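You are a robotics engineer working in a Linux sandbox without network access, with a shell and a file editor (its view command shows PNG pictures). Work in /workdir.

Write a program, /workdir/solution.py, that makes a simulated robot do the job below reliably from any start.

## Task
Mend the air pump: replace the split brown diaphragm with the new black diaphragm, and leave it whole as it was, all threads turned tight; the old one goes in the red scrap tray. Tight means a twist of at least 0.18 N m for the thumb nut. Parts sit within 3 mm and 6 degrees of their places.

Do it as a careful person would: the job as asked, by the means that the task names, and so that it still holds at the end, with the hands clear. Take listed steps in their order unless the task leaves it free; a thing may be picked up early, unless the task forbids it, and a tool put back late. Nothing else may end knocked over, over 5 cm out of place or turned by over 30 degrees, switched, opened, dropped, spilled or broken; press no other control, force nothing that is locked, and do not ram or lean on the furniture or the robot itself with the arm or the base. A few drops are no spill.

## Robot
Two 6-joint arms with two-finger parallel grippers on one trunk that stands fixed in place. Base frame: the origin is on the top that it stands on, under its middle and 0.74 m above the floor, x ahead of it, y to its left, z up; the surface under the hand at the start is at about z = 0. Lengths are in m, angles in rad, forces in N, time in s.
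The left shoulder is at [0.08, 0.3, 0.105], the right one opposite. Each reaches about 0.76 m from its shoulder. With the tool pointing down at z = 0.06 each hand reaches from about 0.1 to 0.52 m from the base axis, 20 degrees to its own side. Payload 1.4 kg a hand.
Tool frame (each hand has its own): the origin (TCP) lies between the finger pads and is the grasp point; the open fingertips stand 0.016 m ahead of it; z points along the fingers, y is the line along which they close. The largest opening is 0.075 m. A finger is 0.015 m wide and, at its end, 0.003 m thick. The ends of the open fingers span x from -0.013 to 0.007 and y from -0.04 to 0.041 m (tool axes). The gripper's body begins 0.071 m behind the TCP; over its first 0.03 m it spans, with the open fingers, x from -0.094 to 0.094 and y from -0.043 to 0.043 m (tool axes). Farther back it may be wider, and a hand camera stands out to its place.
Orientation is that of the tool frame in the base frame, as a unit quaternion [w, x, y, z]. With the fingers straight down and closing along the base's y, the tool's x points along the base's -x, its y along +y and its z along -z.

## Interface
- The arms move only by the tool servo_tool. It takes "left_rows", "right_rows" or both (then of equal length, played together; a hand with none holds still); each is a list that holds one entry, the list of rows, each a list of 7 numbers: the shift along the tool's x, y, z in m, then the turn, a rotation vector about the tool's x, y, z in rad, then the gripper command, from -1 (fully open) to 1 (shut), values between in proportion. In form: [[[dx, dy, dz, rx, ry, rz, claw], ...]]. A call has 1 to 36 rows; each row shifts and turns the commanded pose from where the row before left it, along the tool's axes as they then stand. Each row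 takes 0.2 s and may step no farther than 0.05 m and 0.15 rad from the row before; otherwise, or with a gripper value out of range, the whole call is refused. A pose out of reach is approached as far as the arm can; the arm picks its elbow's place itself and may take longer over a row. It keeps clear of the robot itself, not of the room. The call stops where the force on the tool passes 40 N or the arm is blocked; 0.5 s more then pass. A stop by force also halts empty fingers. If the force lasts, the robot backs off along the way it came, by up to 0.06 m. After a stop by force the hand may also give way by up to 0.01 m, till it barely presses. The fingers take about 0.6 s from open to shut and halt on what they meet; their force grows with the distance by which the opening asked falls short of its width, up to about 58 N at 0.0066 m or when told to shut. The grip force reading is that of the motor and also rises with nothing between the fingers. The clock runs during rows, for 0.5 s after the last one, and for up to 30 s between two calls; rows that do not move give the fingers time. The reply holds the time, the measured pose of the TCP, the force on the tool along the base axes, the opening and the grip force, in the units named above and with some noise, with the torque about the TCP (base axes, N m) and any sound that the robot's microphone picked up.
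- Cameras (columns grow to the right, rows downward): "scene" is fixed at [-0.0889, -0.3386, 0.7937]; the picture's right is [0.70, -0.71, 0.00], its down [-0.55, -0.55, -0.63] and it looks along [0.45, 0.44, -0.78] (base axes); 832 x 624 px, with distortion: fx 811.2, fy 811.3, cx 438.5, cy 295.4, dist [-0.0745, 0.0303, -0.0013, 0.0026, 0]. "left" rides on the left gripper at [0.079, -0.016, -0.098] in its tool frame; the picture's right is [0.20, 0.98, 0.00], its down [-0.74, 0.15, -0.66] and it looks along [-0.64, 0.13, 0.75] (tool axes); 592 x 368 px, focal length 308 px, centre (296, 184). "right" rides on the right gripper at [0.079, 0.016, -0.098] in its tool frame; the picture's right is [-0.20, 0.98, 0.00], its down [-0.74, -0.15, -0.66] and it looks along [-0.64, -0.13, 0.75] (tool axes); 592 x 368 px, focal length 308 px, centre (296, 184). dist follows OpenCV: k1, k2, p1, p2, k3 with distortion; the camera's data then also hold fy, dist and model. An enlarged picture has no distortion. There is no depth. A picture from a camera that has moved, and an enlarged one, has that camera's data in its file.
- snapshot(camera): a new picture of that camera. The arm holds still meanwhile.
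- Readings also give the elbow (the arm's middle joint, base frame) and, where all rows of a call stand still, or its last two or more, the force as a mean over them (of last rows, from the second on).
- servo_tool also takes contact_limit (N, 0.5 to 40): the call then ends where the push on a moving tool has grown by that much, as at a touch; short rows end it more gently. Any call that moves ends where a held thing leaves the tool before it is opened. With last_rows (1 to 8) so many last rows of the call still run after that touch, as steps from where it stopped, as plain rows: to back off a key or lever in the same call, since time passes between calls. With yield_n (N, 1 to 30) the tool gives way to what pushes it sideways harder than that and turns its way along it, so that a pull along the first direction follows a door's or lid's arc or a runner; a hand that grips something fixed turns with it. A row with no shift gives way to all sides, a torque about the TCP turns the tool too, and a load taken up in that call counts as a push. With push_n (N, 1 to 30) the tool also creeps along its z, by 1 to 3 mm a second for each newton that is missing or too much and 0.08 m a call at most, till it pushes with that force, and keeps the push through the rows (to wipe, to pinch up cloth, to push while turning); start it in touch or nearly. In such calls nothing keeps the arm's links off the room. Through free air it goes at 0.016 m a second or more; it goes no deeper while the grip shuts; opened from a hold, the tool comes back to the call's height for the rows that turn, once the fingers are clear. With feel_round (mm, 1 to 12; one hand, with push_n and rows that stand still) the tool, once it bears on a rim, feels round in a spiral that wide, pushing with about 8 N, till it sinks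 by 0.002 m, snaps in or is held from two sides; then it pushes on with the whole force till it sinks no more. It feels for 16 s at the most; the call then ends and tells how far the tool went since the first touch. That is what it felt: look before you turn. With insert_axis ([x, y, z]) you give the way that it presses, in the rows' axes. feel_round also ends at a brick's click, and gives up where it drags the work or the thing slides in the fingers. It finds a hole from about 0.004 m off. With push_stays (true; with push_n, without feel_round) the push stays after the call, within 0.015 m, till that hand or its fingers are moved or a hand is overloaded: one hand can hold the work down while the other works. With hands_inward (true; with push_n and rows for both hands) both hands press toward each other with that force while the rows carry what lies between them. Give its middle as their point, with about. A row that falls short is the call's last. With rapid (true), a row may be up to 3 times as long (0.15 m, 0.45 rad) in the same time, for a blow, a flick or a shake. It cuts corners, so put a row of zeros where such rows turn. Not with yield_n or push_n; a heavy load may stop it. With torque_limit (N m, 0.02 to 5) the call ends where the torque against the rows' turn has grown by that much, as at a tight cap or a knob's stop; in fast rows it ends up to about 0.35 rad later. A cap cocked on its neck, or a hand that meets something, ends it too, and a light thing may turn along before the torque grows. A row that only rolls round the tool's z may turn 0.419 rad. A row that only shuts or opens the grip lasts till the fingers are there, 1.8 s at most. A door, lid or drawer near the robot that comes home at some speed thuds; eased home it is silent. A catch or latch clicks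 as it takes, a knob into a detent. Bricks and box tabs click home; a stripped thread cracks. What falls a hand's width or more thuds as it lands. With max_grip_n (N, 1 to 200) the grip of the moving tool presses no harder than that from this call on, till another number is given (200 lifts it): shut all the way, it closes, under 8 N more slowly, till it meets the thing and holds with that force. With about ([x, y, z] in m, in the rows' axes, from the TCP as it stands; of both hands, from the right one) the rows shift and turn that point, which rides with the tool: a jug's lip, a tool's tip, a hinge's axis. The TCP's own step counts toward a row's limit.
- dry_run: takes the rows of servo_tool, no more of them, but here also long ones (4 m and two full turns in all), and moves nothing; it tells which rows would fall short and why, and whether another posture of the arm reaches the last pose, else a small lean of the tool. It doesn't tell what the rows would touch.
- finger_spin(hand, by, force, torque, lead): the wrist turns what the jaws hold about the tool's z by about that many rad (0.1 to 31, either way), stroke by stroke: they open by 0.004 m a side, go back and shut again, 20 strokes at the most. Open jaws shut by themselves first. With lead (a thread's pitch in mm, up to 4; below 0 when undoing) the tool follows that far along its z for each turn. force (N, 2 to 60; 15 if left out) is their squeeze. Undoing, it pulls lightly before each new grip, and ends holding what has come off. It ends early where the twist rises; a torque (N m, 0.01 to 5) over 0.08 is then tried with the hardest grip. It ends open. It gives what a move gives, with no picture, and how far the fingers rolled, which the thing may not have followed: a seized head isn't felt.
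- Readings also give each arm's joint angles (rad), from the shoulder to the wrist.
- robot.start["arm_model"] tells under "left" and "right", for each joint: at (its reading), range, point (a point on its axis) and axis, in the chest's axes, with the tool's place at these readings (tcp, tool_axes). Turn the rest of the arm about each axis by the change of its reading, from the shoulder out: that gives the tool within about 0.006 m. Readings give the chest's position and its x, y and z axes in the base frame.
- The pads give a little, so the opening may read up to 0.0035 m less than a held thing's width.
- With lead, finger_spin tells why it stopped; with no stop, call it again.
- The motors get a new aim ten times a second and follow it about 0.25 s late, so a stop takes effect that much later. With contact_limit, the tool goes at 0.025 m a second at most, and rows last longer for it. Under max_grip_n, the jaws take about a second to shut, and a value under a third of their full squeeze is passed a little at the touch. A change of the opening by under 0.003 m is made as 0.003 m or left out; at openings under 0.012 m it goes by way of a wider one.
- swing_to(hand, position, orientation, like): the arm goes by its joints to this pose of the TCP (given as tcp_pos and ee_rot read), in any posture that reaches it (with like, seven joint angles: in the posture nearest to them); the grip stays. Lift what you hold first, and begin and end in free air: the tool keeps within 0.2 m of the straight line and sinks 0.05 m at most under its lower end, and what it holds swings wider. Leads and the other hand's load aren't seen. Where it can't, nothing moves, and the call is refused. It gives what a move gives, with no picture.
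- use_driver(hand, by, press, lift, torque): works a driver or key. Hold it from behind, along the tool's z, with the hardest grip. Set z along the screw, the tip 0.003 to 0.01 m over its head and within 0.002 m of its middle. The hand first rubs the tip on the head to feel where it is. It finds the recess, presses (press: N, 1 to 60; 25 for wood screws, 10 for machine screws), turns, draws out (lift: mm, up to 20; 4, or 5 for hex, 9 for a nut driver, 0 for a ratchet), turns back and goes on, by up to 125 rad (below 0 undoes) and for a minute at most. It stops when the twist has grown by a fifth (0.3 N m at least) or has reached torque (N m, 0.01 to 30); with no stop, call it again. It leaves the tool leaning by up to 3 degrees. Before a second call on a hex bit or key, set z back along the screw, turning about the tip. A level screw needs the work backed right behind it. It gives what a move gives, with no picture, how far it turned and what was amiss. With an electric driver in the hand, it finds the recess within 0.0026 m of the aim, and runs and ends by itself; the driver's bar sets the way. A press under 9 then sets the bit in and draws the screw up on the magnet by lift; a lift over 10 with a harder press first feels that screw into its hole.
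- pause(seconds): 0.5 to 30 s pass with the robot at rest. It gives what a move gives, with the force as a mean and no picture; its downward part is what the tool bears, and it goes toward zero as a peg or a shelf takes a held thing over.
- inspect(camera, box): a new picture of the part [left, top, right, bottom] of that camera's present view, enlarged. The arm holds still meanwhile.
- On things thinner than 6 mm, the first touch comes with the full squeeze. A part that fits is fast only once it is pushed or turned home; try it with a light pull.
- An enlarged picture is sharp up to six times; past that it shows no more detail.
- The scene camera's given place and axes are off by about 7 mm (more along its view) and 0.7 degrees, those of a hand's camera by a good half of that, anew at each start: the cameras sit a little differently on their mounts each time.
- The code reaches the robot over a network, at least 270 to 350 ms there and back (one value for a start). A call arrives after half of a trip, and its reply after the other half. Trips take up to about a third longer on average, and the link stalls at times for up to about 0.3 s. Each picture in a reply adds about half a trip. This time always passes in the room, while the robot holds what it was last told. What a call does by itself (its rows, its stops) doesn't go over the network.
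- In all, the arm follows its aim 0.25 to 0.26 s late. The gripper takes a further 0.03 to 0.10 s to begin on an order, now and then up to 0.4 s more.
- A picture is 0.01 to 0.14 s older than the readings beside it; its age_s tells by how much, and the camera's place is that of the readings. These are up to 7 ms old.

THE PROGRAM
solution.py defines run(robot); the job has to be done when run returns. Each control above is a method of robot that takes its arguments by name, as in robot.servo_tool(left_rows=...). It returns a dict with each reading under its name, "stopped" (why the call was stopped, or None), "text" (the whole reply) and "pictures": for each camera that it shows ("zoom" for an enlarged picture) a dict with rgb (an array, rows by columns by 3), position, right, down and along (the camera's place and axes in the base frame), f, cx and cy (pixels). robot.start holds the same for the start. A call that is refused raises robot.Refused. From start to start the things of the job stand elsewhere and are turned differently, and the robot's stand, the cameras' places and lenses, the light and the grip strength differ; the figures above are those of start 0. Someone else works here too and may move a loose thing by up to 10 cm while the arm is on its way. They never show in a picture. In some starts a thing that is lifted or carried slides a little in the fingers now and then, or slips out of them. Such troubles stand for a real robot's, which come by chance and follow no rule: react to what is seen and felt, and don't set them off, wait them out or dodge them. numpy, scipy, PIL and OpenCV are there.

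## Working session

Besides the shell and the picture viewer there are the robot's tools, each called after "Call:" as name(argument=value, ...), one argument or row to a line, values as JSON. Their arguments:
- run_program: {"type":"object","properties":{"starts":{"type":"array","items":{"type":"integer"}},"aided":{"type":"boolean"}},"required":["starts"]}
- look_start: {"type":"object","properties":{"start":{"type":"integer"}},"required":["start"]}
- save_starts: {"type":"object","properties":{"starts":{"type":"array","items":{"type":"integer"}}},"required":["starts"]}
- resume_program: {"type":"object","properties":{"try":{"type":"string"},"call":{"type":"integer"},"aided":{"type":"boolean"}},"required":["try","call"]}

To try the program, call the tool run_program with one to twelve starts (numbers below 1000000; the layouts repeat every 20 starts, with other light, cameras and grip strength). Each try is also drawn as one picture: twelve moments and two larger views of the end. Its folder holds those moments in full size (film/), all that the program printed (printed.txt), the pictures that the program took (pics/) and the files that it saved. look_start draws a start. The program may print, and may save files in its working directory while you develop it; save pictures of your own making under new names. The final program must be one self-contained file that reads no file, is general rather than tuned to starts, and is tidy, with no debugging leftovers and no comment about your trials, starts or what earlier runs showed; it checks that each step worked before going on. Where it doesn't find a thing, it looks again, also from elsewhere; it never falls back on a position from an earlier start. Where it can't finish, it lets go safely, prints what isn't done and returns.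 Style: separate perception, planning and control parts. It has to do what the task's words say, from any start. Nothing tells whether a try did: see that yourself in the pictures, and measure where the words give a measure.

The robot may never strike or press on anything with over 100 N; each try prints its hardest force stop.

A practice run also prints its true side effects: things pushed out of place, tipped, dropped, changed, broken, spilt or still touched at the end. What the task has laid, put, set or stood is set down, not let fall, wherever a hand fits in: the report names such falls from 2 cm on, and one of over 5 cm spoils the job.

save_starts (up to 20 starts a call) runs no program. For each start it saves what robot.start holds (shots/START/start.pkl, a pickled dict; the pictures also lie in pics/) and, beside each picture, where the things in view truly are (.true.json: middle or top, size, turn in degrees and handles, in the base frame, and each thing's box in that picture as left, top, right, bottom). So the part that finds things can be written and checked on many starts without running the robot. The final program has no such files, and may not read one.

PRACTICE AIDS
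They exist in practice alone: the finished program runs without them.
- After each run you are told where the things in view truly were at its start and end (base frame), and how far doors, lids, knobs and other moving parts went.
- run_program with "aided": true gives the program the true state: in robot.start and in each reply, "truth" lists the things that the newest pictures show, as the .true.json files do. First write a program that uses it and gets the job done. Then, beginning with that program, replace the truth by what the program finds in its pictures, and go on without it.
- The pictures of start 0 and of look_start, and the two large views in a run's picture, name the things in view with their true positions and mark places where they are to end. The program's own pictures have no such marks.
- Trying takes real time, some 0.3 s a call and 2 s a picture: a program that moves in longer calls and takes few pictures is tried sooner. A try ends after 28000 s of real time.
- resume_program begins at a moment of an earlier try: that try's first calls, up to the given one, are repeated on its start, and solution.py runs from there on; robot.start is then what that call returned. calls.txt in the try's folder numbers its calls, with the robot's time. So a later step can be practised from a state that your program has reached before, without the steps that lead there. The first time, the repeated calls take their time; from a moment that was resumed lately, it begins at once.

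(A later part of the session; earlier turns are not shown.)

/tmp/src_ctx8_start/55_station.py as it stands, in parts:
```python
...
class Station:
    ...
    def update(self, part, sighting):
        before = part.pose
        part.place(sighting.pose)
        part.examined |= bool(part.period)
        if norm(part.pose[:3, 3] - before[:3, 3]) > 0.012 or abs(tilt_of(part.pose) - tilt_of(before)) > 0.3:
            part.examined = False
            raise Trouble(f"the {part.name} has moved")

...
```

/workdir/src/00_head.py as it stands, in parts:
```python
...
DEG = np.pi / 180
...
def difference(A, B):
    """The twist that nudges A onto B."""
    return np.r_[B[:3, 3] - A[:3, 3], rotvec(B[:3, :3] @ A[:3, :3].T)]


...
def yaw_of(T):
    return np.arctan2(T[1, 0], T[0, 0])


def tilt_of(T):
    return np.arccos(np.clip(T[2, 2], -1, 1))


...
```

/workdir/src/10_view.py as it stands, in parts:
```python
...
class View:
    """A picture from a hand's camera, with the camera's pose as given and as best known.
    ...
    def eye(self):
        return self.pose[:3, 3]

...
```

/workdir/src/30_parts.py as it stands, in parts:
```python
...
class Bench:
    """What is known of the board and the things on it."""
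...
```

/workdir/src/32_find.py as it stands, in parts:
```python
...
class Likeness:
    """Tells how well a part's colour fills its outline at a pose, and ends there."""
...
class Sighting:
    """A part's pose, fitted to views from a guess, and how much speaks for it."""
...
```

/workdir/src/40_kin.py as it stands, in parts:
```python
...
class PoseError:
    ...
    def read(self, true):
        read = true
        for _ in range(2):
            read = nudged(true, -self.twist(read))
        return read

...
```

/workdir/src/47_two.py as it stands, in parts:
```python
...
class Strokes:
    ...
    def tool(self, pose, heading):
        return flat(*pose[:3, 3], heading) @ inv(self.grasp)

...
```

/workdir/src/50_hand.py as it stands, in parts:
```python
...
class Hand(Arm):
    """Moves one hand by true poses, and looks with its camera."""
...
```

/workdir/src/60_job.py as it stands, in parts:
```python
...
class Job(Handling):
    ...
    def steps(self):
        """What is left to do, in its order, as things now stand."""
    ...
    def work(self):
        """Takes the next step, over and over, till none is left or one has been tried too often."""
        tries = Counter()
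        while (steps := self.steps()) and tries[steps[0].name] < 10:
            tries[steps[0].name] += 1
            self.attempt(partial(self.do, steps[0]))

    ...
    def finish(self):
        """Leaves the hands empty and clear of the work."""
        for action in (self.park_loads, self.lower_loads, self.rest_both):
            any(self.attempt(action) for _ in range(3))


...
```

```bash
cd /workdir && cat dev/80_dev.py dev/full.py dev/r.py build.sh res.sh st.sh tr.sh all.sh; cat hs.py; cat ev.py; cat sub.py
```

```text
# ---------------------------------------------------------------- dev only
import copyreg, pickle, time, os, sys, traceback
np.set_printoptions(precision=2, suppress=True, linewidth=200)
SC=np.array([1e3,1e3,1e3,57.3,57.3,57.3])
def pad(): print('.'+' '*2500+'.')
def ypr(T): return np.round(Rotation.from_matrix(T[:3,:3]@np.diag([-1.,1,-1])).as_euler('ZYX',degrees=True),1)
def ps(T): return f"({T[0,3]*1e3:.1f},{T[1,3]*1e3:.1f},{T[2,3]*1e3:.1f}) y{yaw_of(T)/DEG:.1f} t{tilt_of(T)/DEG:.1f}"
class G: n=0; t=0; depth=0; truth=None; events=[]; t0=time.time(); out=open('trace.txt','w'); last=None
def say(*a): print(f"{G.n:4d} {'  '*G.depth}"+' '.join(str(x) for x in a),file=G.out,flush=True)
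def extra(r): return [l[:260] for l in r['text'].split('\n') if not l.startswith(('left_','right_','time','chest','left joints','right joints'))]
class Counting:
    def __init__(s,robot): s.__dict__.update(robot=robot,start=robot.start,Refused=robot.Refused)
    def __getattr__(s,k):
        f=getattr(s.robot,k)
        def g(*a,**kw):
            G.n+=1; r=f(*a,**kw); G.last=r
            if k=='servo_tool':
                side='left' if 'left_rows' in kw else 'right'; x=extra(r)
                say(f"> {side[0]} {len(kw[side+'_rows'][0])}r",*[f'{a}={b}' for a,b in kw.items() if 'rows' not in a],np.round(np.array(r[side+'_tcp_pos'])*1e3,1),'F',np.array(r[side+'_ft_force']),'Mz',r[side+'_wrist_torque'][2],'gap',round(r[side+'_finger_gap']*1e3,1),r['stopped'] or '',x or '')
            elif k=='dry_run': say('> dry',r['text'][:110])
            if r.get('truth'): G.truth=r['truth']
            return r
        return g
def desc(x):
    if isinstance(x,Part): return x.name
    if isinstance(x,Hand): return x.side
    if isinstance(x,np.ndarray) and x.shape==(4,4): return ps(x)
    if isinstance(x,Sighting): return f"L{x.likeness:.2f} S{x.support:.2f} n{x.found:.0f} v{x.shown:.2f} {'' if x.good else 'BAD '}{ps(x.pose)}"
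    if isinstance(x,(bool,float,int,str,type(None),np.floating,np.bool_)): return str(x)[:8]
    if isinstance(x,Reach): return f'reach c{x.cost:.1f} {ps(x.pose)} tool{ypr(x.tool)}'
    if isinstance(x,Transfer): return f'transfer {x.arm.side} c{x.cost:.1f} {desc(x.pick)}'
    if isinstance(x,Strokes): return f'strokes {x.arm.side} c{x.cost:.1f} {x.low/DEG:.0f}..{x.high/DEG:.0f} lean{np.arccos(-x.grasp[2,2])/DEG:.0f}'
    if isinstance(x,Hold): return f'hold {x.arm.side} {x.spot*1e3} {ypr(x.tool)}'
    return ''
def trace(owner,name,enter=True):
    f=globals()[name] if owner is None else getattr(owner,name)
    def g(*a,**k):
        args=' '.join(d for d in map(desc,a) if d); t=time.process_time()
        if enter: say(name,args)
        G.depth+=1
        try: r=f(*a,**k)
        finally: G.depth-=1
        if not enter or desc(r) not in('','None'): say('=' if enter else name,'' if enter else args,'->',desc(r),f'[{time.process_time()-t:.1f}s]' if time.process_time()-t>1 else '')
        return r
    globals().__setitem__(name,g) if owner is None else setattr(owner,name,g)
for n in 'calibrate find_lost visit examine approach pick set_down stand_up park fetch line_up engage let_go unscrew lift_nut twist hold_down pull_off push_home start_nut make_safe feel_height'.split():
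    trace(next(c for c in (Station,Handling,Job) if n in c.__dict__),n)
for n in 'search plan_strokes plan_transfer pump_stays_down count_squares'.split(): trace(None,n,False)
trace(Handling,'reach_for',False); trace(Job,'fits_both',False)
def tag(v): v.n=G.n; return v
def vmeta(v): return dict(n=v.n,f=v.f,centre=v.centre,given=v.given,pose=v.pose,grey=v.grey,registered=v.registered,covered=cv2.imencode('.png',v.covered)[1],tool=getattr(v,'tool',None))
def snap(bench): return dict(board=bench.board,parts=[dict(pose=p.pose,sits=p.sits,seat=p.seat,lost=p.lost,examined=p.examined) for p in bench.parts])
def record(kind,views,part,bench,**more):
    with open('events.pkl','ab') as f: pickle.dump(dict(kind=kind,views=[vmeta(v) for v in views],part=part.name,bench=bench and snap(bench),truth=G.truth,**more),f)
_look,_close,_over,_confirm,_search,_seated,_held,_mount=Hand.look,Hand.close_up,Station.overview,Station.confirm,search,sight_seated,sight_held,fit_mount
def look(h,board):
    before=h.pose; v=tag(_look(h,board)); say('look',h.side,'' if v.registered else 'UNREG',np.round(v.tool[:3,3]*1e3,1),ypr(v.tool),'innov',np.round(difference(before,v.tool)*SC,1),*(['load',np.round(difference(h.load.seat,inv(G.bench.pump.pose)@h.load.pose)*SC,1)[:3]] if h.load else [])); return v
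def overview(s): v=tag(_over(s)); say('overview',v.registered,ps(s.bench.board),v.grey); return v
def confirm(s,views,part):
    record('confirm',views,part,s.bench); x=Sighting(judges_of(views,part,s.bench),part.pose); say('confirm',part.name,desc(x),'d',np.round(difference(part.pose,x.pose)*SC,1)[[0,1,5]]); return _confirm(s,views,part)
def search(views,part,bench): record('search',views,part,bench); return _search(views,part,bench)
def sight_seated(views,part,bench):
    record('seated',views,part,bench); r=_seated(views,part,bench)
    say('seated',part.name,*([f"L{r.likeness:.2f} S{r.support:.2f} n{r.found:.0f}",np.round(difference(part.seat,inv(bench.pump.pose)@r.pose)*SC,1)] if r else ['NONE']))
    return r
def sight_held(views,part,tool,grasp,gap,slipped):
    if not slipped: record('held',views,part,None,tool=tool,grasp=grasp,gap=gap)
    r=_held(views,part,tool,grasp,gap,slipped); d=np.round(difference(np.eye(4),inv(tool)@r.pose)*SC,1)[[0,1,2,4]]; t=f"L{r.likeness:.2f} S{r.support:.2f} n{r.found:.0f}{'' if r.good else ' BAD'} {d}"
    if slipped: say('held',part.name,f'gap{gap*1e3:.1f}',np.round(grasp[:3,3]*1e3,1),G.steady,'| slip',t)
    G.steady=t; return r
_stud=sight_stud
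def sight_stud(views,nut,bench):
    record('stud',views,nut,bench); r=_stud(views,nut,bench); say('stud',r[:3,3]*1e3,'same' if r is nut.seat else ''); return r
def fit_mount(views,given): r=_mount(views,given); say('mount',r[0][:3,3]*1e3,given[:3,3]*1e3,round(r[1],2)); return r
Hand.look,Hand.close_up,Station.overview,Station.confirm=look,(lambda h,v,p: tag(_close(h,v,p))),overview,confirm
class P(pickle.Pickler):
    def persistent_id(s,o):
        if isinstance(o,type) and globals().get(o.__name__) is o and o.__module__==P.__module__: return o.__name__
        if isinstance(o,Kind): return next(k for k,v in globals().items() if v is o)
    def reducer_override(s,o):
        if type(o).__module__==P.__module__ and not isinstance(o,type) and hasattr(o,'__dict__'): return copyreg._reconstructor,(type(o),object,None),o.__dict__
        return NotImplemented
def checkpoint(job,k):
    robot=job.robot; job.robot=None
    for h in job.hands: h.robot=None; h.reply={a:b for a,b in h.reply.items() if a!='pictures'}
    P(open(f'step{k}.ck','wb')).dump((G.n,job)); job.robot=robot
    for h in job.hands: h.robot=robot
def main(robot,resume=None,stop=99,hook=None):
    robot=Counting(robot); k=0
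    try:
        if resume:
            G.n,job=load(resume); job.robot=robot; k=int(resume.split('step')[1][:-3])+('runs/039' in resume)
            for h in job.hands: h.robot=robot
        else: job=Job(robot)
        steps=job.steps(); G.bench=job.bench
        job.__dict__.setdefault('troubled',False)
        if hook: hook(job)
        while k<min(len(steps),stop):
            checkpoint(job,k); say('=== STEP',k,steps[k][0],f'real {time.time()-G.t0:.0f}s cpu {time.process_time():.0f}s')
            if not job.attempt(job.find_lost,steps[k][1]): say('GAVE UP'); print('GAVE UP at',k); break
            k+=1
        job.finish(); say('=== END',k,f'real {time.time()-G.t0:.0f}s cpu {time.process_time():.0f}s')
    except Exception: say('CRASH',traceback.format_exc()); print('CRASH')
    pad()
_print=print
def print(*a,**k):
    if 'file' not in k and a and str(a[0]).startswith('Trouble'): say('!!!',*a)
    _print(*a,**k)
def load(path):
    class U(pickle.Unpickler):
        def persistent_load(s,n): return globals()[n]
    return U(open(path,'rb')).load()
def run(robot): main(robot)
def run(robot): main(robot,resume='/workdir/runs/043_start32/step9.ck',stop=99)
#!/bin/bash
# ./build.sh            -> final solution.py from src/
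# ./build.sh dev/x.py.. -> src + dev extras
cd /workdir
if [ $# -eq 0 ]; then cat src/*.py > solution.py; else cat src/*.py dev/80_dev.py "$@" > solution.py; fi
python3 -c "import ast;ast.parse(open('solution.py').read())" && wc -l solution.py
#!/bin/bash
# res.sh RUN_startS STEP [stop] : build a dev solution resuming at that checkpoint; prints the call number
cd /workdir; d=$(ls -d /workdir/runs/${1}* | tail -1)
echo "def run(robot): main(robot,resume='$d/step$2.ck',stop=${3:-99})" > dev/r.py; ./build.sh dev/r.py $4
echo $(basename $d) call $(grep "=== STEP $2 " $d/trace.txt | head -1 | awk '{print $1}')
#!/bin/bash
# st.sh RUN : step/trouble summary of all starts in a run
for d in /workdir/runs/${1}*; do echo "## $(basename $d) $(grep '=== STEP' $d/trace.txt | awk '{printf "%s:%s ",$4,$1}')"; grep -E '!!!|CRASH|GAVE UP|=== END|Error|Refused' $d/trace.txt | sed 's/  */ /g; s/!!! Trouble: //' | uniq -f1 -c | sed 's/^ *1 / /; s/^ *\([0-9]*\)  / x\1 /' | cut -c1-${W:-130} | head -${N:-12}; done
#!/bin/bash
# tr.sh run-prefix [from-call [to-call]] : trace without servo lines unless V=1
d=$(ls -d /workdir/runs/${1}* | tail -1); echo $d
awk -v a=${2:-0} -v b=${3:-99999} '($1+0>=a && $1+0<=b) || $1!~/^[0-9]/' $d/trace.txt | { if [ -z "$V" ]; then grep -v '^ *[0-9]* *> '; else cat; fi; } | { if [ -z "$L" ]; then grep -v '^ *[0-9]* *look [lr][a-z]*  '; else cat; fi; } | sed 's/\([^ ]\)  */\1 /g; s/\[ /[/g; s/ \]/]/g' | cut -c1-${W:-170}
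#!/bin/bash
cd /workdir; (python3 hs.py 0 1 2 3 4 5 6 7 8 9 > /tmp/a.txt 2>&1 &  python3 hs.py 10 11 12 13 14 15 16 17 18 19 > /tmp/b.txt 2>&1; wait); cat /tmp/a.txt /tmp/b.txt | cut -c1-220
# offline kinematic harness: python3 hs.py [-v] layouts...   (vision stubbed, belief == truth)
import os; os.environ['OMP_NUM_THREADS']='1'
import glob,pickle,json,sys,time,traceback,types
exec(''.join(open(f).read() for f in sorted(glob.glob('/workdir/src/*.py'))))
np.set_printoptions(precision=2,suppress=True,linewidth=200)
V='-v' in sys.argv
def things(s):
    d={}
    for c in('left','right','scene'):
        for t in json.load(open(f'/workdir/shots/{s}/pics/000_{c}.true.json'))['things']: d[t['name']]=t
    return d
def ypr(T): return np.round(Rotation.from_matrix(T[:3,:3]@np.diag([-1.,1,-1])).as_euler('ZYX',degrees=True)).astype(int)
def ps(T): return f"({T[0,3]*1e3:.0f},{T[1,3]*1e3:.0f},{T[2,3]*1e3:.0f})y{yaw_of(T)/DEG:.0f}t{tilt_of(T)/DEG:.0f}"
class Sim:
    class Refused(Exception): pass
    def __init__(s,start):
        s.start=start; s.state={k:v for k,v in start.items() if k!='pictures'}; s.n=0; s.log=[]; s.job=None; s.near=9; s.pulling=False
    def note(s,*a):
        s.log.append(' '.join(map(str,a)))
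        if V: print(s.n,*a)
    def dry_run(s,**k): return dict(text='ok')
    def servo_tool(s,**k):
        s.n+=1; side='left' if 'left_rows' in k else 'right'; h=s.job.hands[side=='right']; rows=k[side+'_rows'][0]
        T=h.read if h.aim is None else None; text=''
        if 'rapid' not in k: assert all(norm(r[:3])<=.05 and norm(r[3:6])<=.15 for r in rows)
        if h.aim is None:
            for r in rows:
                T=T@frame(rot(r[3:6]),r[:3]); room=h.kinematics.inverse(T)[1]
                if room<-.09: s.note('!short',side,ps(T),round(room,2)); break
            if not s.pulling:
                sp=[np.vstack([np.linspace(c[:27].mean(0),c[27:].mean(0),5) for c in g.limbs(t)]) for g,t in((h,T),(h.partner,h.partner.read))]
                s.near=min(s.near,cKDTree(sp[0]).query(sp[1])[0].min())
            x,y,z,w=Rotation.from_matrix(T[:3,:3]).as_quat(); s.state[side+'_ee_rot']=[w,x,y,z]; s.state[side+'_tcp_pos']=list(T[:3,3])
        else: text='heard: pop snap'
        g=rows[-1][6]; gap=.0375*(1-g)
        if g==1:
            b=s.job.bench
            for p in b.parts[:6]:
                if p is h.load or not p.lost and norm(apply(inv(h.pose)@b.pose_of(p),p.kind.pinch)[1:]-[0,.009])<.016 and abs(apply(inv(h.pose)@b.pose_of(p),p.kind.pinch)[0])<(.07 if p.period else .015) and not(p.sits is not None and b.pump.closed and p in(b.lever,b.old,b.new)): gap=p.kind.width
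        s.state[side+'_finger_gap']=gap; s.state[side+'_wrist_torque']=[0,0,.5 if h.aim is not None else 0]
        return dict(s.state,stopped=None,text=text)
def fakeview(h):
    v=types.SimpleNamespace(tool=h.pose,pose=h.pose@h.mount); v.eye=v.pose[:3,3]
    if h.load: h.load.pose=h.pose@h.grasp
    h.robot.n+=1; return v
Hand.look=lambda h,b:fakeview(h); Hand.close_up=lambda h,v,p:v; Hand.picture=fakeview
def _cal(s,h):
    s.travel(h,next(iter(corner_vantages(h,s.bench.board))),.02); h.calibrated=True
Station.calibrate=_cal
class Sighting:
    def __init__(s,judges,guess,*a): s.pose=guess; s.good=True; s.score=1; s.found=50
def judges_of(views,part,bench): return [types.SimpleNamespace(view=v) for v in views]
def search(views,part,bench): return Sighting(None,part.pose)
def sight_seated(views,part,bench): return Sighting(None,bench.pump.pose@part.sits)
def sight_held(views,part,tool,*a): return Sighting(None,tool)
def sight_stud(views,nut,bench): return nut.seat
def pump_stays_down(*a): return True
def covers(*a): return False
def Likeness(*a): return lambda pose:(1,1)
def _over(s): return None
Station.overview=_over
def _unscrew(s,nut):
    nut.sits=raised(nut.seat,THREAD)
    for hand,plan in islice(s.strokes(nut,False),1):
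        s.robot.note('strokes',hand.side,round((plan.high-plan.low)/DEG),'lean',round(np.arccos(-plan.grasp[2,2])/DEG))
        s.grip(hand,nut,30); hand.turn(s.bench.pose_of(nut)[:3,3],plan.high-plan.low); s.lift_nut(hand,nut)
Job.unscrew=_unscrew
def _fit(s,nut):
    if nut.sits is None: s.start_nut(nut)
    for hand,plan in islice(s.strokes(nut,True),1):
        s.grip(hand,nut,30); hand.turn(s.bench.pose_of(nut)[:3,3],plan.low-plan.high); hand.open(.041); hand.move(raised(hand.pose,.025)); nut.sits=nut.seat
Job.fit_nut=_fit
def wrapm(cls,name,before=None,after=None):
    f=getattr(cls,name)
    def g(s,*a,**k):
        if before: before(s,*a)
        r=f(s,*a,**k)
        if after: after(s,*a)
        return r
    setattr(cls,name,g)
wrapm(Handling,'pick',lambda s,p,plan:s.robot.note('pick',p.name,plan.arm.side[0],ps(plan.pick.pose),ypr(plan.pick.tool)))
def settle(s,hand,reach,rise):
    p=s._p
    if not p.period and not is_upright(p.pose):
        t=tilt_of(p.pose); yaw=np.arctan2(p.pose[1,2],p.pose[0,2]); lv=s.bench.level(p.pose[:3,3])
        p.pose=p.resting(*p.pose[:2,3],lv,yaw,0 if t<(55 if p.kind is not NUT else 35)*DEG else 131*DEG if t>105*DEG else np.pi/2)
wrapm(Handling,'set_down',lambda s,h,r,rise:(setattr(s,'_p',h.load),s.robot.note('down',h.load.name,ps(r.pose),ypr(r.tool))),settle)
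wrapm(Handling,'engage',lambda s,h,p,r:s.robot.note('engage',p.name,h.side[0],ypr(r.tool)))
wrapm(Job,'hold_down',lambda s,h:s.robot.note('hold',h.arm.side[0],h.spot*1e3,ypr(h.tool)))
wrapm(Job,'pull_off',lambda s:setattr(s.robot,'pulling',True),lambda s:setattr(s.robot,'pulling',False))
def world(s):
    d=things(s); sim=Sim(pickle.load(open(f'/workdir/shots/{s}/start.pkl','rb'))); job=sim.job=Job(sim)
    b=d['grey project board']; bench=job.bench; bench.lay(flat(*b['centre'][:2],0,b['yaw']*DEG)); c=d['air pump chassis']; bench.pump.pose=flat(*c['centre'][:2],.009,c['yaw']*DEG)
    t=d.get('red scrap tray'); bench.tray.pose=flat(*t['centre'][:2],.009,t['yaw']*DEG) if t else bench.board@flat(.215,-.06,.009)
    n=d.get('new black diaphragm')
    if n:
        tl=n['tilt']*DEG; bench.new.pose=bench.new.resting(*n['centre'][:2],.009 if tl==0 else 0,{5:np.pi,6:np.pi}.get(s,n['yaw']*DEG),tl)
    else: bench.new.pose=bench.board@flat(-.2,-.08,.009)
    for p in bench.parts: p.lost=False
    return sim,job
def play(s,prepare=None,first=0):
    sim,job=world(s); t=time.time(); k=0
    if prepare: prepare(job)
    try:
        for k,(name,step) in list(enumerate(job.steps()))[first:]:
            if V: print('==',name)
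            step()
        job.rest_both(); res='ok'
    except Trouble as e: res=f'FAIL step {k}: {e}'; V and traceback.print_exc()
    print(s,res,f'{time.time()-t:.0f}s near{sim.near*1e3:.0f} picks',sum(l.startswith('pick') for l in sim.log),[l for l in sim.log if l[0]=='!'][:2] or '',flush=True)
    return sim,job
if sys.argv[0].endswith('hs.py'):
    for s in [int(a) for a in sys.argv[1:] if a!='-v']: play(s)
import os; os.environ['OMP_NUM_THREADS']='1'
import glob,pickle,json,sys,time
_cwd=os.getcwd(); os.makedirs('/tmp/ev',exist_ok=True); os.chdir('/tmp/ev')
exec(open('/workdir/off.py').read()); os.chdir(_cwd)
search,sight_seated,sight_held=_search,_seated,_held
class Run:
    def __init__(s,prefix):
        s.dir=sorted(glob.glob(f'/workdir/runs/{prefix}*'))[-1]; s.events=[]
        with open(s.dir+'/events.pkl','rb') as f:
            while True:
                try: s.events.append(pickle.load(f))
                except EOFError: break
        s.pics=[]
        for j in sorted(glob.glob(s.dir+'/pics/*.json')):
            if j.endswith('true.json'): continue
            d=json.load(open(j)); s.pics.append((j[:-4]+'png',d))
        s.key=np.array([np.r_[d['position'],np.array(d['along'])*.1,d['f']*1e-4] for _,d in s.pics])
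        s.calls=[l.split()[-1] for l in open(s.dir+'/calls.txt')]
    def file(s,m):
        k=np.r_[m['given'][:3,3],m['given'][:3,2]*.1,m['f']*1e-4]; d=norm(s.key-k,axis=1); c=np.nonzero(d<d.min()+2e-6)[0]
        if len(c)>1:
            idx=sum(x in('snapshot','inspect') for x in s.calls[:m['n']])+2; c=[c[np.abs(c-idx).argmin()]]
        return s.pics[c[0]]
    def view(s,m):
        f,d=s.file(m); d=dict(d,rgb=cv2.imread(f)[:,:,::-1]); v=View(d); v.pose=m['pose'].copy(); v.grey=m['grey']; v.registered=m['registered']; v.covered=cv2.imdecode(m['covered'],0); v.tool=m['tool']; v.n=m['n']; v.file=f; return v
    def bench(s,e):
        b=Bench(); b.lay(e['bench']['board'])
        for p,d in zip(b.parts,e['bench']['parts']): p.__dict__.update(d)
        return b
    def get(s,n,kind=None,part=None):
        e=next(e for e in s.events if e['views'][-1]['n']>=n and kind in(None,e['kind']) and (part is None or part in e['part'])); return s.open(e)
    def open(s,e):
        b=s.bench(e) if e['bench'] else Bench(); return [s.view(m) for m in e['views']],next(p for p in b.parts if p.name==e['part']),b,e
def label(im,t): cv2.putText(im,t,(4,16),0,.55,(0,0,0),3); cv2.putText(im,t,(4,16),0,.55,(255,255,255),1); return im
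def gim(a,sc=1): return cv2.resize(cv2.cvtColor(np.clip(a*255,0,255).astype(np.uint8),cv2.COLOR_GRAY2BGR),None,fx=sc,fy=sc)
TN={'new diaphragm':'new black diaphragm','old diaphragm':'split brown diaphragm','cover':'air pump cover','lever':'magnet arm','pump':'air pump chassis','scrap tray':'red scrap tray'}
def crop(im,c,h=100):
    x,y=np.array(c).astype(int); x=np.clip(x,-h,im.shape[1]+h); y=np.clip(y,-h,im.shape[0]+h); im=cv2.copyMakeBorder(im,h*3,h*3,h*3,h*3,0); return im[y+2*h:y+4*h,x+2*h:x+4*h].copy()
def sub(f,a,b,n=1):
    import glob
    f=glob.glob(f'/workdir/src/{f}*')[0] if f[0].isdigit() else f
    s=open(f).read(); assert s.count(a)>=1,('missing',f,a); assert n!=1 or s.count(a)==1,('multiple',f,a); open(f,'w').write(s.replace(a,b))
def cut(f,a,b,new):
    import glob
    f=glob.glob(f'/workdir/src/{f}*')[0]; s=open(f).read(); i=s.index(a); j=s.index(b,i) if b else len(s); open(f,'w').write(s[:i]+new+s[j:])
```

```bash
cd /workdir && grep -n "self.parts" /tmp/src_ctx8_start/*.py /tmp/src_ctx8_start/*/*.py 2>/dev/null; cat off.py; ls runs | tail -15; df -h . | tail -1; du -sh runs
```

```text
/tmp/src_ctx8_start/30_parts.py:97:        self.parts = [*self.nuts, self.cover, self.lever, self.old, self.new, self.tray, self.pump]
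/tmp/src_ctx8_start/30_parts.py:98:        for part in self.parts[:5]:
/tmp/src_ctx8_start/30_parts.py:119:                for part in self.parts if part not in left_out and part.sits is None and not part.lost]
import glob,pickle,json,sys,time
exec(''.join(open(f).read() for f in sorted(glob.glob('/workdir/src/*.py')))+open('/workdir/dev/80_dev.py').read())
def loadlog(run): return pickle.load(open(glob.glob(f'/workdir/runs/{run}*/log.pkl')[0],'rb'))
def mkview(e):
    T=e['given']; v=View(dict(f=e['f'],cx=e['centre'][0]+.5,cy=e['centre'][1]+.5,rgb=e['rgb'],right=T[:3,0],down=T[:3,1],along=T[:3,2],position=T[:3,3])); v.pose=e['pose'].copy(); v.registered=e['registered']; v.tool=v.pose@inv(e['mount']); return v
def canvas(v,sc=2): return cv2.resize(v.rgb[:,:,::-1],None,fx=sc,fy=sc,interpolation=cv2.INTER_CUBIC)
def dots(im,uv,col,sc=2,r=10):
    for u in uv:
        if np.abs(u).max()<5000: cv2.circle(im,tuple(int(x) for x in((u+.5)*sc-.5)*16),r,col,-1,cv2.LINE_AA,4)
def drawgrid(im,v,B,sc=2):
    P=[[x,y,.009] for x in np.arange(-.28,.281,.04) for y in np.arange(-.145,.145,.004)]+[[x,y,.009] for y in np.arange(-.115,.13,.04) for x in np.arange(-.3,.3,.004)]
    dots(im,v.project(apply(B,P)),(255,0,255),sc,9)
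def tile(ims,cols,out):
    h=max(i.shape[0] for i in ims); w=max(i.shape[1] for i in ims); M=np.zeros(((len(ims)+cols-1)//cols*h,cols*w,3),np.uint8)
    for k,i in enumerate(ims): M[k//cols*h:k//cols*h+i.shape[0],k%cols*w:k%cols*w+i.shape[1]]=i
    cv2.imwrite(out,M)
def drawfit(im,v,shapes,T,sc=2,others=()):
    P,uv,n=outline(v,shapes,T,others); d,q=nearest_edges(v,uv,n,1.); ok=(np.abs(d)<1.2)&(q>.3)
    dots(im,uv[ok],(0,255,0),sc); dots(im,uv[~ok],(0,0,255),sc); return im
def paramfit(x0,sig,build,reaches=(4,3,2,1.5,1,1,1)):
    """build(x)-> list of (view,shapes,T,others); fits params by edge distance"""
    x=np.array(x0,float); sig=np.array(sig,float)
    for reach in reaches:
        H=np.diag(sig**-2.); g=-(x-x0)/sig**2; base=build(x); pert=[build(x+np.eye(len(x))[k]*sig[k]*1e-4) for k in range(len(x))]
        for j,(v,sh,T,oth) in enumerate(base):
            eye=apply(inv(T),v.eye); step=max(3*norm(eye)/v.f,.0004)*1.0137
            def pts(v,sh,T):
                eye=apply(inv(T),v.eye); e=[e for s in sh for e in s.edges(eye,step)]; return [np.vstack(c) for c in zip(*e)]
            P,D=pts(v,sh,T); keep=visible(v,apply(T,P),oth)&~hidden(P,eye,sh); P,D=P[keep],D[keep]
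            uv=v.project(apply(T,P)); a=v.project(apply(T,P+1e-4*D))-uv; a/=norm(a,axis=1,keepdims=True)+1e-12; n=a[:,::-1]*[-1,1]
            d,q=nearest_edges(v,uv,n,reach); J=np.zeros((len(P),len(x)))
            for k in range(len(x)):
                v2,s2,T2,_=pert[k][j]; P2=pts(v2,s2,T2)[0]
                if len(P2)==len(keep): J[:,k]=((v2.project(apply(T2,P2[keep]))-uv)*n).sum(1)/(sig[k]*1e-4)
            J[np.abs(J*sig).max(1)>3000]=0
            w=J.T*q/(1+(d/reach)**2)**2/4; H+=w@J; g+=w@d
        x=x+np.linalg.solve(H,g)
    return x,np.sqrt(np.diag(inv(H)))
def reposed(v,T): w=copy(v); w.pose=T; return w
039_start11
039_start12
039_start13
039_start4
039_start5
040_start20
040_start21
040_start22
040_start25
040_start28
040_start31
040_start32
040_start33
043_start32
044_start32
/dev/vda        252G  3.0G   79G   4% /
1.3G	runs
```

```bash
cd /workdir && cp dev/80_dev.py /tmp/80_dev_old.py && cat > dev/80_dev.py <<'EOF'


# ---------------------------------------------------------------- dev only
import copyreg, pickle, time, os, sys, traceback
np.set_printoptions(precision=2, suppress=True, linewidth=200)
SC=np.array([1e3,1e3,1e3,57.3,57.3,57.3])
def pad(): _print('.'+' '*2500+'.')
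def ypr(T): return np.round(Rotation.from_matrix(T[:3,:3]@np.diag([-1.,1,-1])).as_euler('ZYX',degrees=True),1)
def ps(T): return f"({T[0,3]*1e3:.1f},{T[1,3]*1e3:.1f},{T[2,3]*1e3:.1f}) y{yaw_of(T)/DEG:.1f} t{tilt_of(T)/DEG:.1f}"
class G: n=0; k=0; stop=999; depth=0; truth=None; t0=time.time(); out=open('trace.txt','w'); last=None; reg=True; time=0
def say(*a): _print(f"{G.n:4d} {'  '*G.depth}"+' '.join(str(x) for x in a),file=G.out,flush=True)
def extra(r): return [l[:260] for l in r['text'].split('\n') if not l.startswith(('left_','right_','time','chest','left joints','right joints'))]
class Counting:
    def __init__(s,robot): s.__dict__.update(robot=robot,start=robot.start,Refused=robot.Refused)
    def __getattr__(s,k):
        f=getattr(s.robot,k)
        def g(*a,**kw):
            G.n+=1; r=f(*a,**kw); G.last=r; G.time=r.get('time',G.time)
            if k=='servo_tool':
                side='left' if 'left_rows' in kw else 'right'; x=extra(r)
                say(f"> {side[0]} {len(kw[side+'_rows'][0])}r",*[f'{a}={b}' for a,b in kw.items() if 'rows' not in a],np.round(np.array(r[side+'_tcp_pos'])*1e3,1),'F',np.array(r[side+'_ft_force']),'Mz',r[side+'_wrist_torque'][2],'gap',round(r[side+'_finger_gap']*1e3,1),r['stopped'] or '',x or '')
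            elif k=='dry_run': say('> dry',r['text'][:110])
            if r.get('truth'): G.truth=r['truth']
            return r
        return g
def desc(x):
    if isinstance(x,Part): return x.name
    if isinstance(x,Hand): return x.side
    if isinstance(x,np.ndarray) and x.shape==(4,4): return ps(x)
    if isinstance(x,np.ndarray) and x.shape==(3,): return str(np.round(x*1e3))
    if isinstance(x,Sighting): return f"L{x.likeness:.2f} S{x.support:.2f} n{x.found:.0f} v{x.shown:.2f} {'' if x.good else 'BAD '}{ps(x.pose)}"
    if isinstance(x,(bool,float,int,str,type(None),np.floating,np.bool_)): return str(x)[:8]
    if isinstance(x,Reach): return f'reach c{x.cost:.1f} {ps(x.pose)} tool{ypr(x.tool)}'
    if isinstance(x,Transfer): return f'transfer {x.arm.side} c{x.cost:.1f} {desc(x.pick)}'
    if isinstance(x,Strokes): return f'strokes {x.arm.side} c{x.cost:.1f} {x.low/DEG:.0f}..{x.high/DEG:.0f} lean{np.arccos(-x.grasp[2,2])/DEG:.0f}'
    if isinstance(x,Hold): return f'hold {x.arm.side} {x.spot*1e3} {ypr(x.tool)}'
    return ''
def trace(owner,name,enter=True):
    f=globals()[name] if owner is None else getattr(owner,name)
    def g(*a,**k):
        args=' '.join(d for d in map(desc,a) if d); t=time.process_time()
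        if enter: say(name,args)
        G.depth+=1
        try: r=f(*a,**k)
        finally: G.depth-=1
        if not enter or desc(r) not in('','None'): say('=' if enter else name,'' if enter else args,'->',desc(r),f'[{time.process_time()-t:.1f}s]' if time.process_time()-t>1 else '')
        return r
    globals().__setitem__(name,g) if owner is None else setattr(owner,name,g)
RAW={n:globals()[n] for n in 'search leads sight_again sight_seated sight_held sight_stud fit_mount register find_board intruder'.split()}
for n in 'examine approach pick set_down park fetch line_up engage let_go unscrew lift_nut twist look_inside hold_down pull_off push_home start_nut make_safe feel_height'.split():
    trace(next(c for c in (Station,Handling,Job) if n in c.__dict__),n)
trace(Handling,'reach_for',False); trace(Job,'fits_both',False)
def tag(v): v.n=G.n; return v
def vmeta(v): return dict(n=v.n,f=v.f,centre=v.centre,given=v.given,pose=v.pose,grey=v.grey,mount=v.mount,covered=cv2.imencode('.png',v.covered)[1])
def snap(bench): return dict(board=bench.board,parts={p.name:dict(pose=p.pose,sits=p.sits,seat=p.seat,lost=p.lost,astray=p.astray) for p in bench.parts})
def record(kind,views,part,bench,**more):
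    with open('events.pkl','ab') as f: pickle.dump(dict(kind=kind,views=[vmeta(v) for v in views],part=part.name,bench=bench and snap(bench),truth=G.truth,n=G.n,**more),f)
_picture,_look,_close=Hand.picture,Hand.look,Hand.close_up
def register(view,board): G.reg=RAW['register'](view,board); return G.reg
def find_board(view): r=RAW['find_board'](view); say('find_board',G.reg,desc(r)); return r
def look(h,board):
    before=h.pose; v=_look(h,board); say('look',h.side,'' if G.reg else 'UNREG',np.round(v.tool[:3,3]*1e3,1),ypr(v.tool),'innov',np.round(difference(before,v.tool)*SC,1),*(['load',np.round(difference(h.load.seat,inv(G.bench.pump.pose)@h.load.pose)*SC,1)[:3]] if h.load else [])); return v
def sight_again(views,part,bench):
    record('confirm',views,part,bench); x=RAW['sight_again'](views,part,bench); y=x or Sighting(Likeness(views,part,bench),part.pose)
    say('confirm',part.name,desc(y),'d',np.round(difference(part.pose,y.pose)*SC,1)[[0,1,5]]); return x
def search(views,part,bench): record('search',views,part,bench); return RAW['search'](views,part,bench)
def leads(view,part,bench):
    record('leads',[view],part,bench); t=time.process_time(); r=RAW['leads'](view,part,bench); say('leads',part.name,'@',view.n,[(round(float(s),2),*np.round(p*1e3).astype(int).tolist()) for s,p in r],f'[{time.process_time()-t:.1f}s]'); return r
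def sight_seated(views,part,bench):
    record('seated',views,part,bench); r=RAW['sight_seated'](views,part,bench)
    say('seated',part.name,*([f"L{r.likeness:.2f} S{r.support:.2f} n{r.found:.0f}",np.round(difference(part.seat,inv(bench.pump.pose)@r.pose)*SC,1)] if r else ['NONE']))
    return r
def sight_held(views,part,tool,grasp,gap,slipped):
    if not slipped: record('held',views,part,None,tool=tool,grasp=grasp,gap=gap)
    r=RAW['sight_held'](views,part,tool,grasp,gap,slipped); d=np.round(difference(np.eye(4),inv(tool)@r.pose)*SC,1)[[0,1,2,4]]; t=f"L{r.likeness:.2f} S{r.support:.2f} n{r.found:.0f}{'' if r.good else ' BAD'} {d}"
    if slipped: say('held',part.name,f'gap{gap*1e3:.1f}',np.round(grasp[:3,3]*1e3,1),G.steady,'| slip',t)
    G.steady=t; return r
def sight_stud(views,nut,bench):
    record('stud',views,nut,bench); r=RAW['sight_stud'](views,nut,bench); say('stud',r[:3,3]*1e3,'same' if r is nut.seat else ''); return r
def fit_mount(views,given): r=RAW['fit_mount'](views,given); say('mount',r[0][:3,3]*1e3,given[:3,3]*1e3,round(r[1],2)); return r
for n in 'search plan_strokes plan_transfer pump_stays_down'.split(): trace(None,n,False)
Hand.picture,Hand.look,Hand.close_up=(lambda h: tag(_picture(h))),look,(lambda h,v,p: tag(_close(h,v,p)))
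class P(pickle.Pickler):
    def persistent_id(s,o):
        if isinstance(o,type) and globals().get(o.__name__) is o and o.__module__==P.__module__: return o.__name__
        if isinstance(o,Kind): return next(k for k,v in globals().items() if v is o)
        if isinstance(o,Counting): return 'ROBOT'
    def reducer_override(s,o):
        if type(o).__module__==P.__module__ and not isinstance(o,type) and hasattr(o,'__dict__'):
            d=dict(o.__dict__)
            if isinstance(o,View): d={k:v for k,v in d.items() if k not in('tones','gradients')}; d['matches']={}
            if isinstance(o,Hand): d['reply']={a:b for a,b in o.reply.items() if a!='pictures'}
            if isinstance(o,Job): d['tight']=list(o.tight); d['recent']=o.recent if any(p.lost for p in o.bench.parts) else []
            return copyreg._reconstructor,(type(o),object,None),d
        return NotImplemented
class Stop(Exception): pass
_attempt=Job.attempt
def attempt(job,action):
    if isinstance(action,partial) and action.func.__name__=='do':
        if G.k>=G.stop: raise Stop
        P(open(f'step{G.k}.ck','wb')).dump((G.n,job)); say('=== STEP',G.k,action.args[0].name,f'| real {time.time()-G.t0:.0f}s cpu {time.process_time():.0f}s sim {G.time:.0f}s'); G.k+=1
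    return _attempt(job,action)
Job.attempt=attempt
def main(robot,resume=None,stop=999,hook=None):
    robot=globals()['ROBOT']=Counting(robot); G.stop=stop
    try:
        if resume:
            G.n,job=load(resume); G.k=int(resume.split('step')[1][:-3]); job.tight=set(job.tight)
        else: job=Job(robot)
        G.bench=job.bench
        if hook: hook(job)
        try: job.work()
        except Stop: pass
        undone=[s.name for s in job.steps()]
        job.finish(); say('=== END','DONE' if not undone else 'UNDONE '+undone[0],f'real {time.time()-G.t0:.0f}s cpu {time.process_time():.0f}s sim {G.time:.0f}s')
    except Exception: say('CRASH',traceback.format_exc()); _print('CRASH')
    pad()
_print=print
def print(*a,**k):
    if 'file' not in k and a and str(a[0]).startswith('Trouble'): say('!!!',*a)
    else: _print(*a,**k)
def load(path):
    class U(pickle.Unpickler):
        def persistent_load(s,n): return globals()[n]
    return U(open(path,'rb')).load()
EOF
cat > ev.py <<'EOF'
import os; os.environ['OMP_NUM_THREADS']='1'
import glob,pickle,json,sys,time
_cwd=os.getcwd(); os.makedirs('/tmp/ev',exist_ok=True); os.chdir('/tmp/ev')
exec(open('/workdir/off.py').read()); os.chdir(_cwd)
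globals().update(RAW)
OLDORDER=['thumb nut 1','thumb nut 2','cover','lever','old diaphragm','new diaphragm','scrap tray','pump']
class Run:
    def __init__(s,prefix):
        s.dir=sorted(glob.glob(f'/workdir/runs/{prefix}*'))[-1]; s.events=[]
        with open(s.dir+'/events.pkl','rb') as f:
            while True:
                try: s.events.append(pickle.load(f))
                except EOFError: break
        s.pics=[]
        for j in sorted(glob.glob(s.dir+'/pics/*.json')):
            if j.endswith('true.json'): continue
            d=json.load(open(j)); s.pics.append((j[:-4]+'png',d))
        s.key=np.array([np.r_[d['position'],np.array(d['along'])*.1,d['f']*1e-4] for _,d in s.pics])
        s.calls=[l.split()[-1] for l in open(s.dir+'/calls.txt')]
    def file(s,m):
        k=np.r_[m['given'][:3,3],m['given'][:3,2]*.1,m['f']*1e-4]; d=norm(s.key-k,axis=1); c=np.nonzero(d<d.min()+2e-6)[0]
        if len(c)>1:
            idx=sum(x in('snapshot','inspect') for x in s.calls[:m['n']])+2; c=[c[np.abs(c-idx).argmin()]]
        return s.pics[c[0]]
    def view(s,m):
        f,d=s.file(m); d=dict(d,rgb=cv2.imread(f)[:,:,::-1]); v=View(d); v.pose=m['pose'].copy(); v.grey=m['grey']; v.covered=cv2.imdecode(m['covered'],0); v.n=m['n']; v.file=f
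        v.mount=m['mount'] if 'mount' in m else np.eye(4) if m['tool'] is None else inv(m['tool'])@v.pose
        return v
    def bench(s,e):
        b=Bench(); b.board=e['bench']['board']; ps_=e['bench']['parts']
        if not isinstance(ps_,dict): ps_=dict(zip(OLDORDER,ps_))
        for p in b.parts: p.__dict__.update(ps_[p.name])
        return b
    def get(s,n,kind=None,part=None):
        e=next(e for e in s.events if e.get('n',e['views'][-1]['n'])>=n and kind in(None,e['kind']) and (part is None or part in e['part'])); return s.open(e)
    def open(s,e):
        b=s.bench(e) if e['bench'] else Bench(); return [s.view(m) for m in e['views']],next(p for p in b.parts if p.name==e['part']),b,e
def label(im,t): cv2.putText(im,t,(4,16),0,.55,(0,0,0),3); cv2.putText(im,t,(4,16),0,.55,(255,255,255),1); return im
def gim(a,sc=1): return cv2.resize(cv2.cvtColor(np.clip(a*255,0,255).astype(np.uint8),cv2.COLOR_GRAY2BGR),None,fx=sc,fy=sc)
TN={'new diaphragm':'new black diaphragm','old diaphragm':'split brown diaphragm','cover':'air pump cover','lever':'magnet arm','pump':'air pump chassis','scrap tray':'red scrap tray'}
def crop(im,c,h=100):
    x,y=np.array(c).astype(int); x=np.clip(x,-h,im.shape[1]+h); y=np.clip(y,-h,im.shape[0]+h); im=cv2.copyMakeBorder(im,h*3,h*3,h*3,h*3,0); return im[y+2*h:y+4*h,x+2*h:x+4*h].copy()
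EOF
cat > lint.py <<'EOF'
# undefined / unused names and long lines in the final build
import ast,builtins,glob,re,symtable
src=''.join(open(f).read() for f in sorted(glob.glob('/workdir/src/*.py'))); tree=ast.parse(src); top=symtable.symtable(src,'s','exec')
glob_={s.get_name() for s in top.get_symbols() if s.is_assigned() or s.is_imported() or s.is_namespace()}
def walk(t):
    for s in t.get_symbols():
        if s.is_referenced() and s.is_global() and s.get_name() not in glob_ and not hasattr(builtins,s.get_name()): print('undefined',s.get_name(),'in',t.get_name())
        if t.get_type()=='function' and s.is_local() and not s.is_referenced() and s.get_name() not in('_','self') and not any(s.get_name() in names(c) for c in t.get_children()): print('unused local',s.get_name(),'in',t.get_name())
    for c in t.get_children(): walk(c)
def names(t): return {s.get_name() for s in t.get_symbols()}|{n for c in t.get_children() for n in names(c)}
walk(top)
used={n.id for n in ast.walk(tree) if isinstance(n,ast.Name) and isinstance(n.ctx,ast.Load)}
print('unused globals',sorted(glob_-used-{'run'}))
attrs={n.attr for n in ast.walk(tree) if isinstance(n,ast.Attribute) and isinstance(n.ctx,ast.Load)}
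defs={f.name for c in ast.walk(tree) if isinstance(c,ast.ClassDef) for f in c.body if isinstance(f,ast.FunctionDef)}|{n.attr for n in ast.walk(tree) if isinstance(n,ast.Attribute) and isinstance(n.ctx,ast.Store)}
print('unused attrs',sorted(a for a in defs-attrs if not a.startswith('__')))
fields={t.id for c in ast.walk(tree) if isinstance(c,ast.ClassDef) for f in c.body for t in ([f.target] if isinstance(f,ast.AnnAssign) else f.targets if isinstance(f,ast.Assign) else []) for t in ast.walk(t) if isinstance(t,ast.Name)}
own={n.attr for n in ast.walk(tree) if isinstance(n,ast.Attribute) and isinstance(n.value,ast.Name) and n.value.id in('self','hand','bench','part','view','nut','arm','judge','plan','reach','job')}
print('unknown attrs',sorted(own-defs-fields))
print('lines',src.count('\n'),'over 120:',sum(len(l)>120 for l in src.split('\n')))
EOF
python3 lint.py
cat > st.sh <<'EOF'
#!/bin/bash
# st.sh RUN : trouble summary of all starts in a run (S=1: with steps)
for d in /workdir/runs/${1}*; do echo "## $(basename $d) $(grep -c '=== STEP' $d/trace.txt) steps"; 
awk -v S=$S '/=== STEP/{st=$0; sub(/ \|.*/,"",st); sub(/=== STEP /,"#",st); if(S)print st} /!!!|CRASH|=== END|Error|Refused/{ s=st; sub(/^ *[0-9]+ +/,"",s); if(/=== END/||S)print; else print $0" <"s">" }' $d/trace.txt | sed 's/  */ /g; s/!!! Trouble: //; s/ the / /g' | cut -c1-${W:-150} | head -${N:-14}; done
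EOF
```

```text
unused local .0 in genexpr
unused local .0 in genexpr
unused local R in slants
unused local family in orientation
unused local slant in placed
unused local slopes in placed
unused local .0 in genexpr
unused local eye in edges
unused local step in edges
unused local spokes in edges
unused local .0 in genexpr
unused local pose in placed
unused local sharp in placed
unused local step in edge_points
unused local step in outline
unused local .0 in genexpr
unused local .0 in genexpr
unused local .0 in genexpr
unused local gap in fingers
unused local .0 in genexpr
unused local .0 in genexpr
unused local left_out in loose
unused local twins in __init__
unused local pose in __call__
unused local .0 in genexpr
unused local .0 in genexpr
unused local pixel in lying_poses
unused local .0 in genexpr
unused local pixel in propped_poses
unused local .0 in genexpr
unused local .0 in genexpr
unused local .0 in genexpr
unused local .0 in genexpr
unused local grasp in sight_held
unused local squash in sight_held
unused local .0 in genexpr
unused local .0 in genexpr
unused local outline in touches_something
unused local .0 in genexpr
unused local .0 in genexpr
unused local .0 in genexpr
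unused local .0 in genexpr
unused local .0 in genexpr
unused local .0 in genexpr
unused local arm in rest_pose
unused local .0 in genexpr
unused local arm in survey_poses
unused local .0 in genexpr
unused local obstacles in beside
unused local .0 in genexpr
unused local pinch in grasps_of
unused local leans in grasps_of
unused local grasp in choose
unused local .0 in genexpr
unused local bench in tray_goal
unused local part in tray_goal
unused local things in parking_goal
unused local extra in parking_goal
unused local costs in parking_goal
unused local .0 in genexpr
unused local pinch in plan_transfer
unused local current in plan_transfer
unused local pose in plan_transfer
unused local rise in plan_transfer
unused local .0 in genexpr
unused local .0 in genexpr
unused local .0 in genexpr
unused local .0 in genexpr
unused local .0 in genexpr
unused local pivot in turn
unused local rise in turn
unused local start in turn
unused local .0 in genexpr
unused local .0 in genexpr
unused local .0 in genexpr
unused local .0 in genexpr
unused local shared in park
unused local hand in lambda
unused local grasp in lambda
unused local .0 in genexpr
unused local .0 in genexpr
unused local hand in lambda
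unused local grasp in lambda
unused local .0 in genexpr
unused globals []
unused attrs []
unknown attrs []
lines 2444 over 120: 25
```

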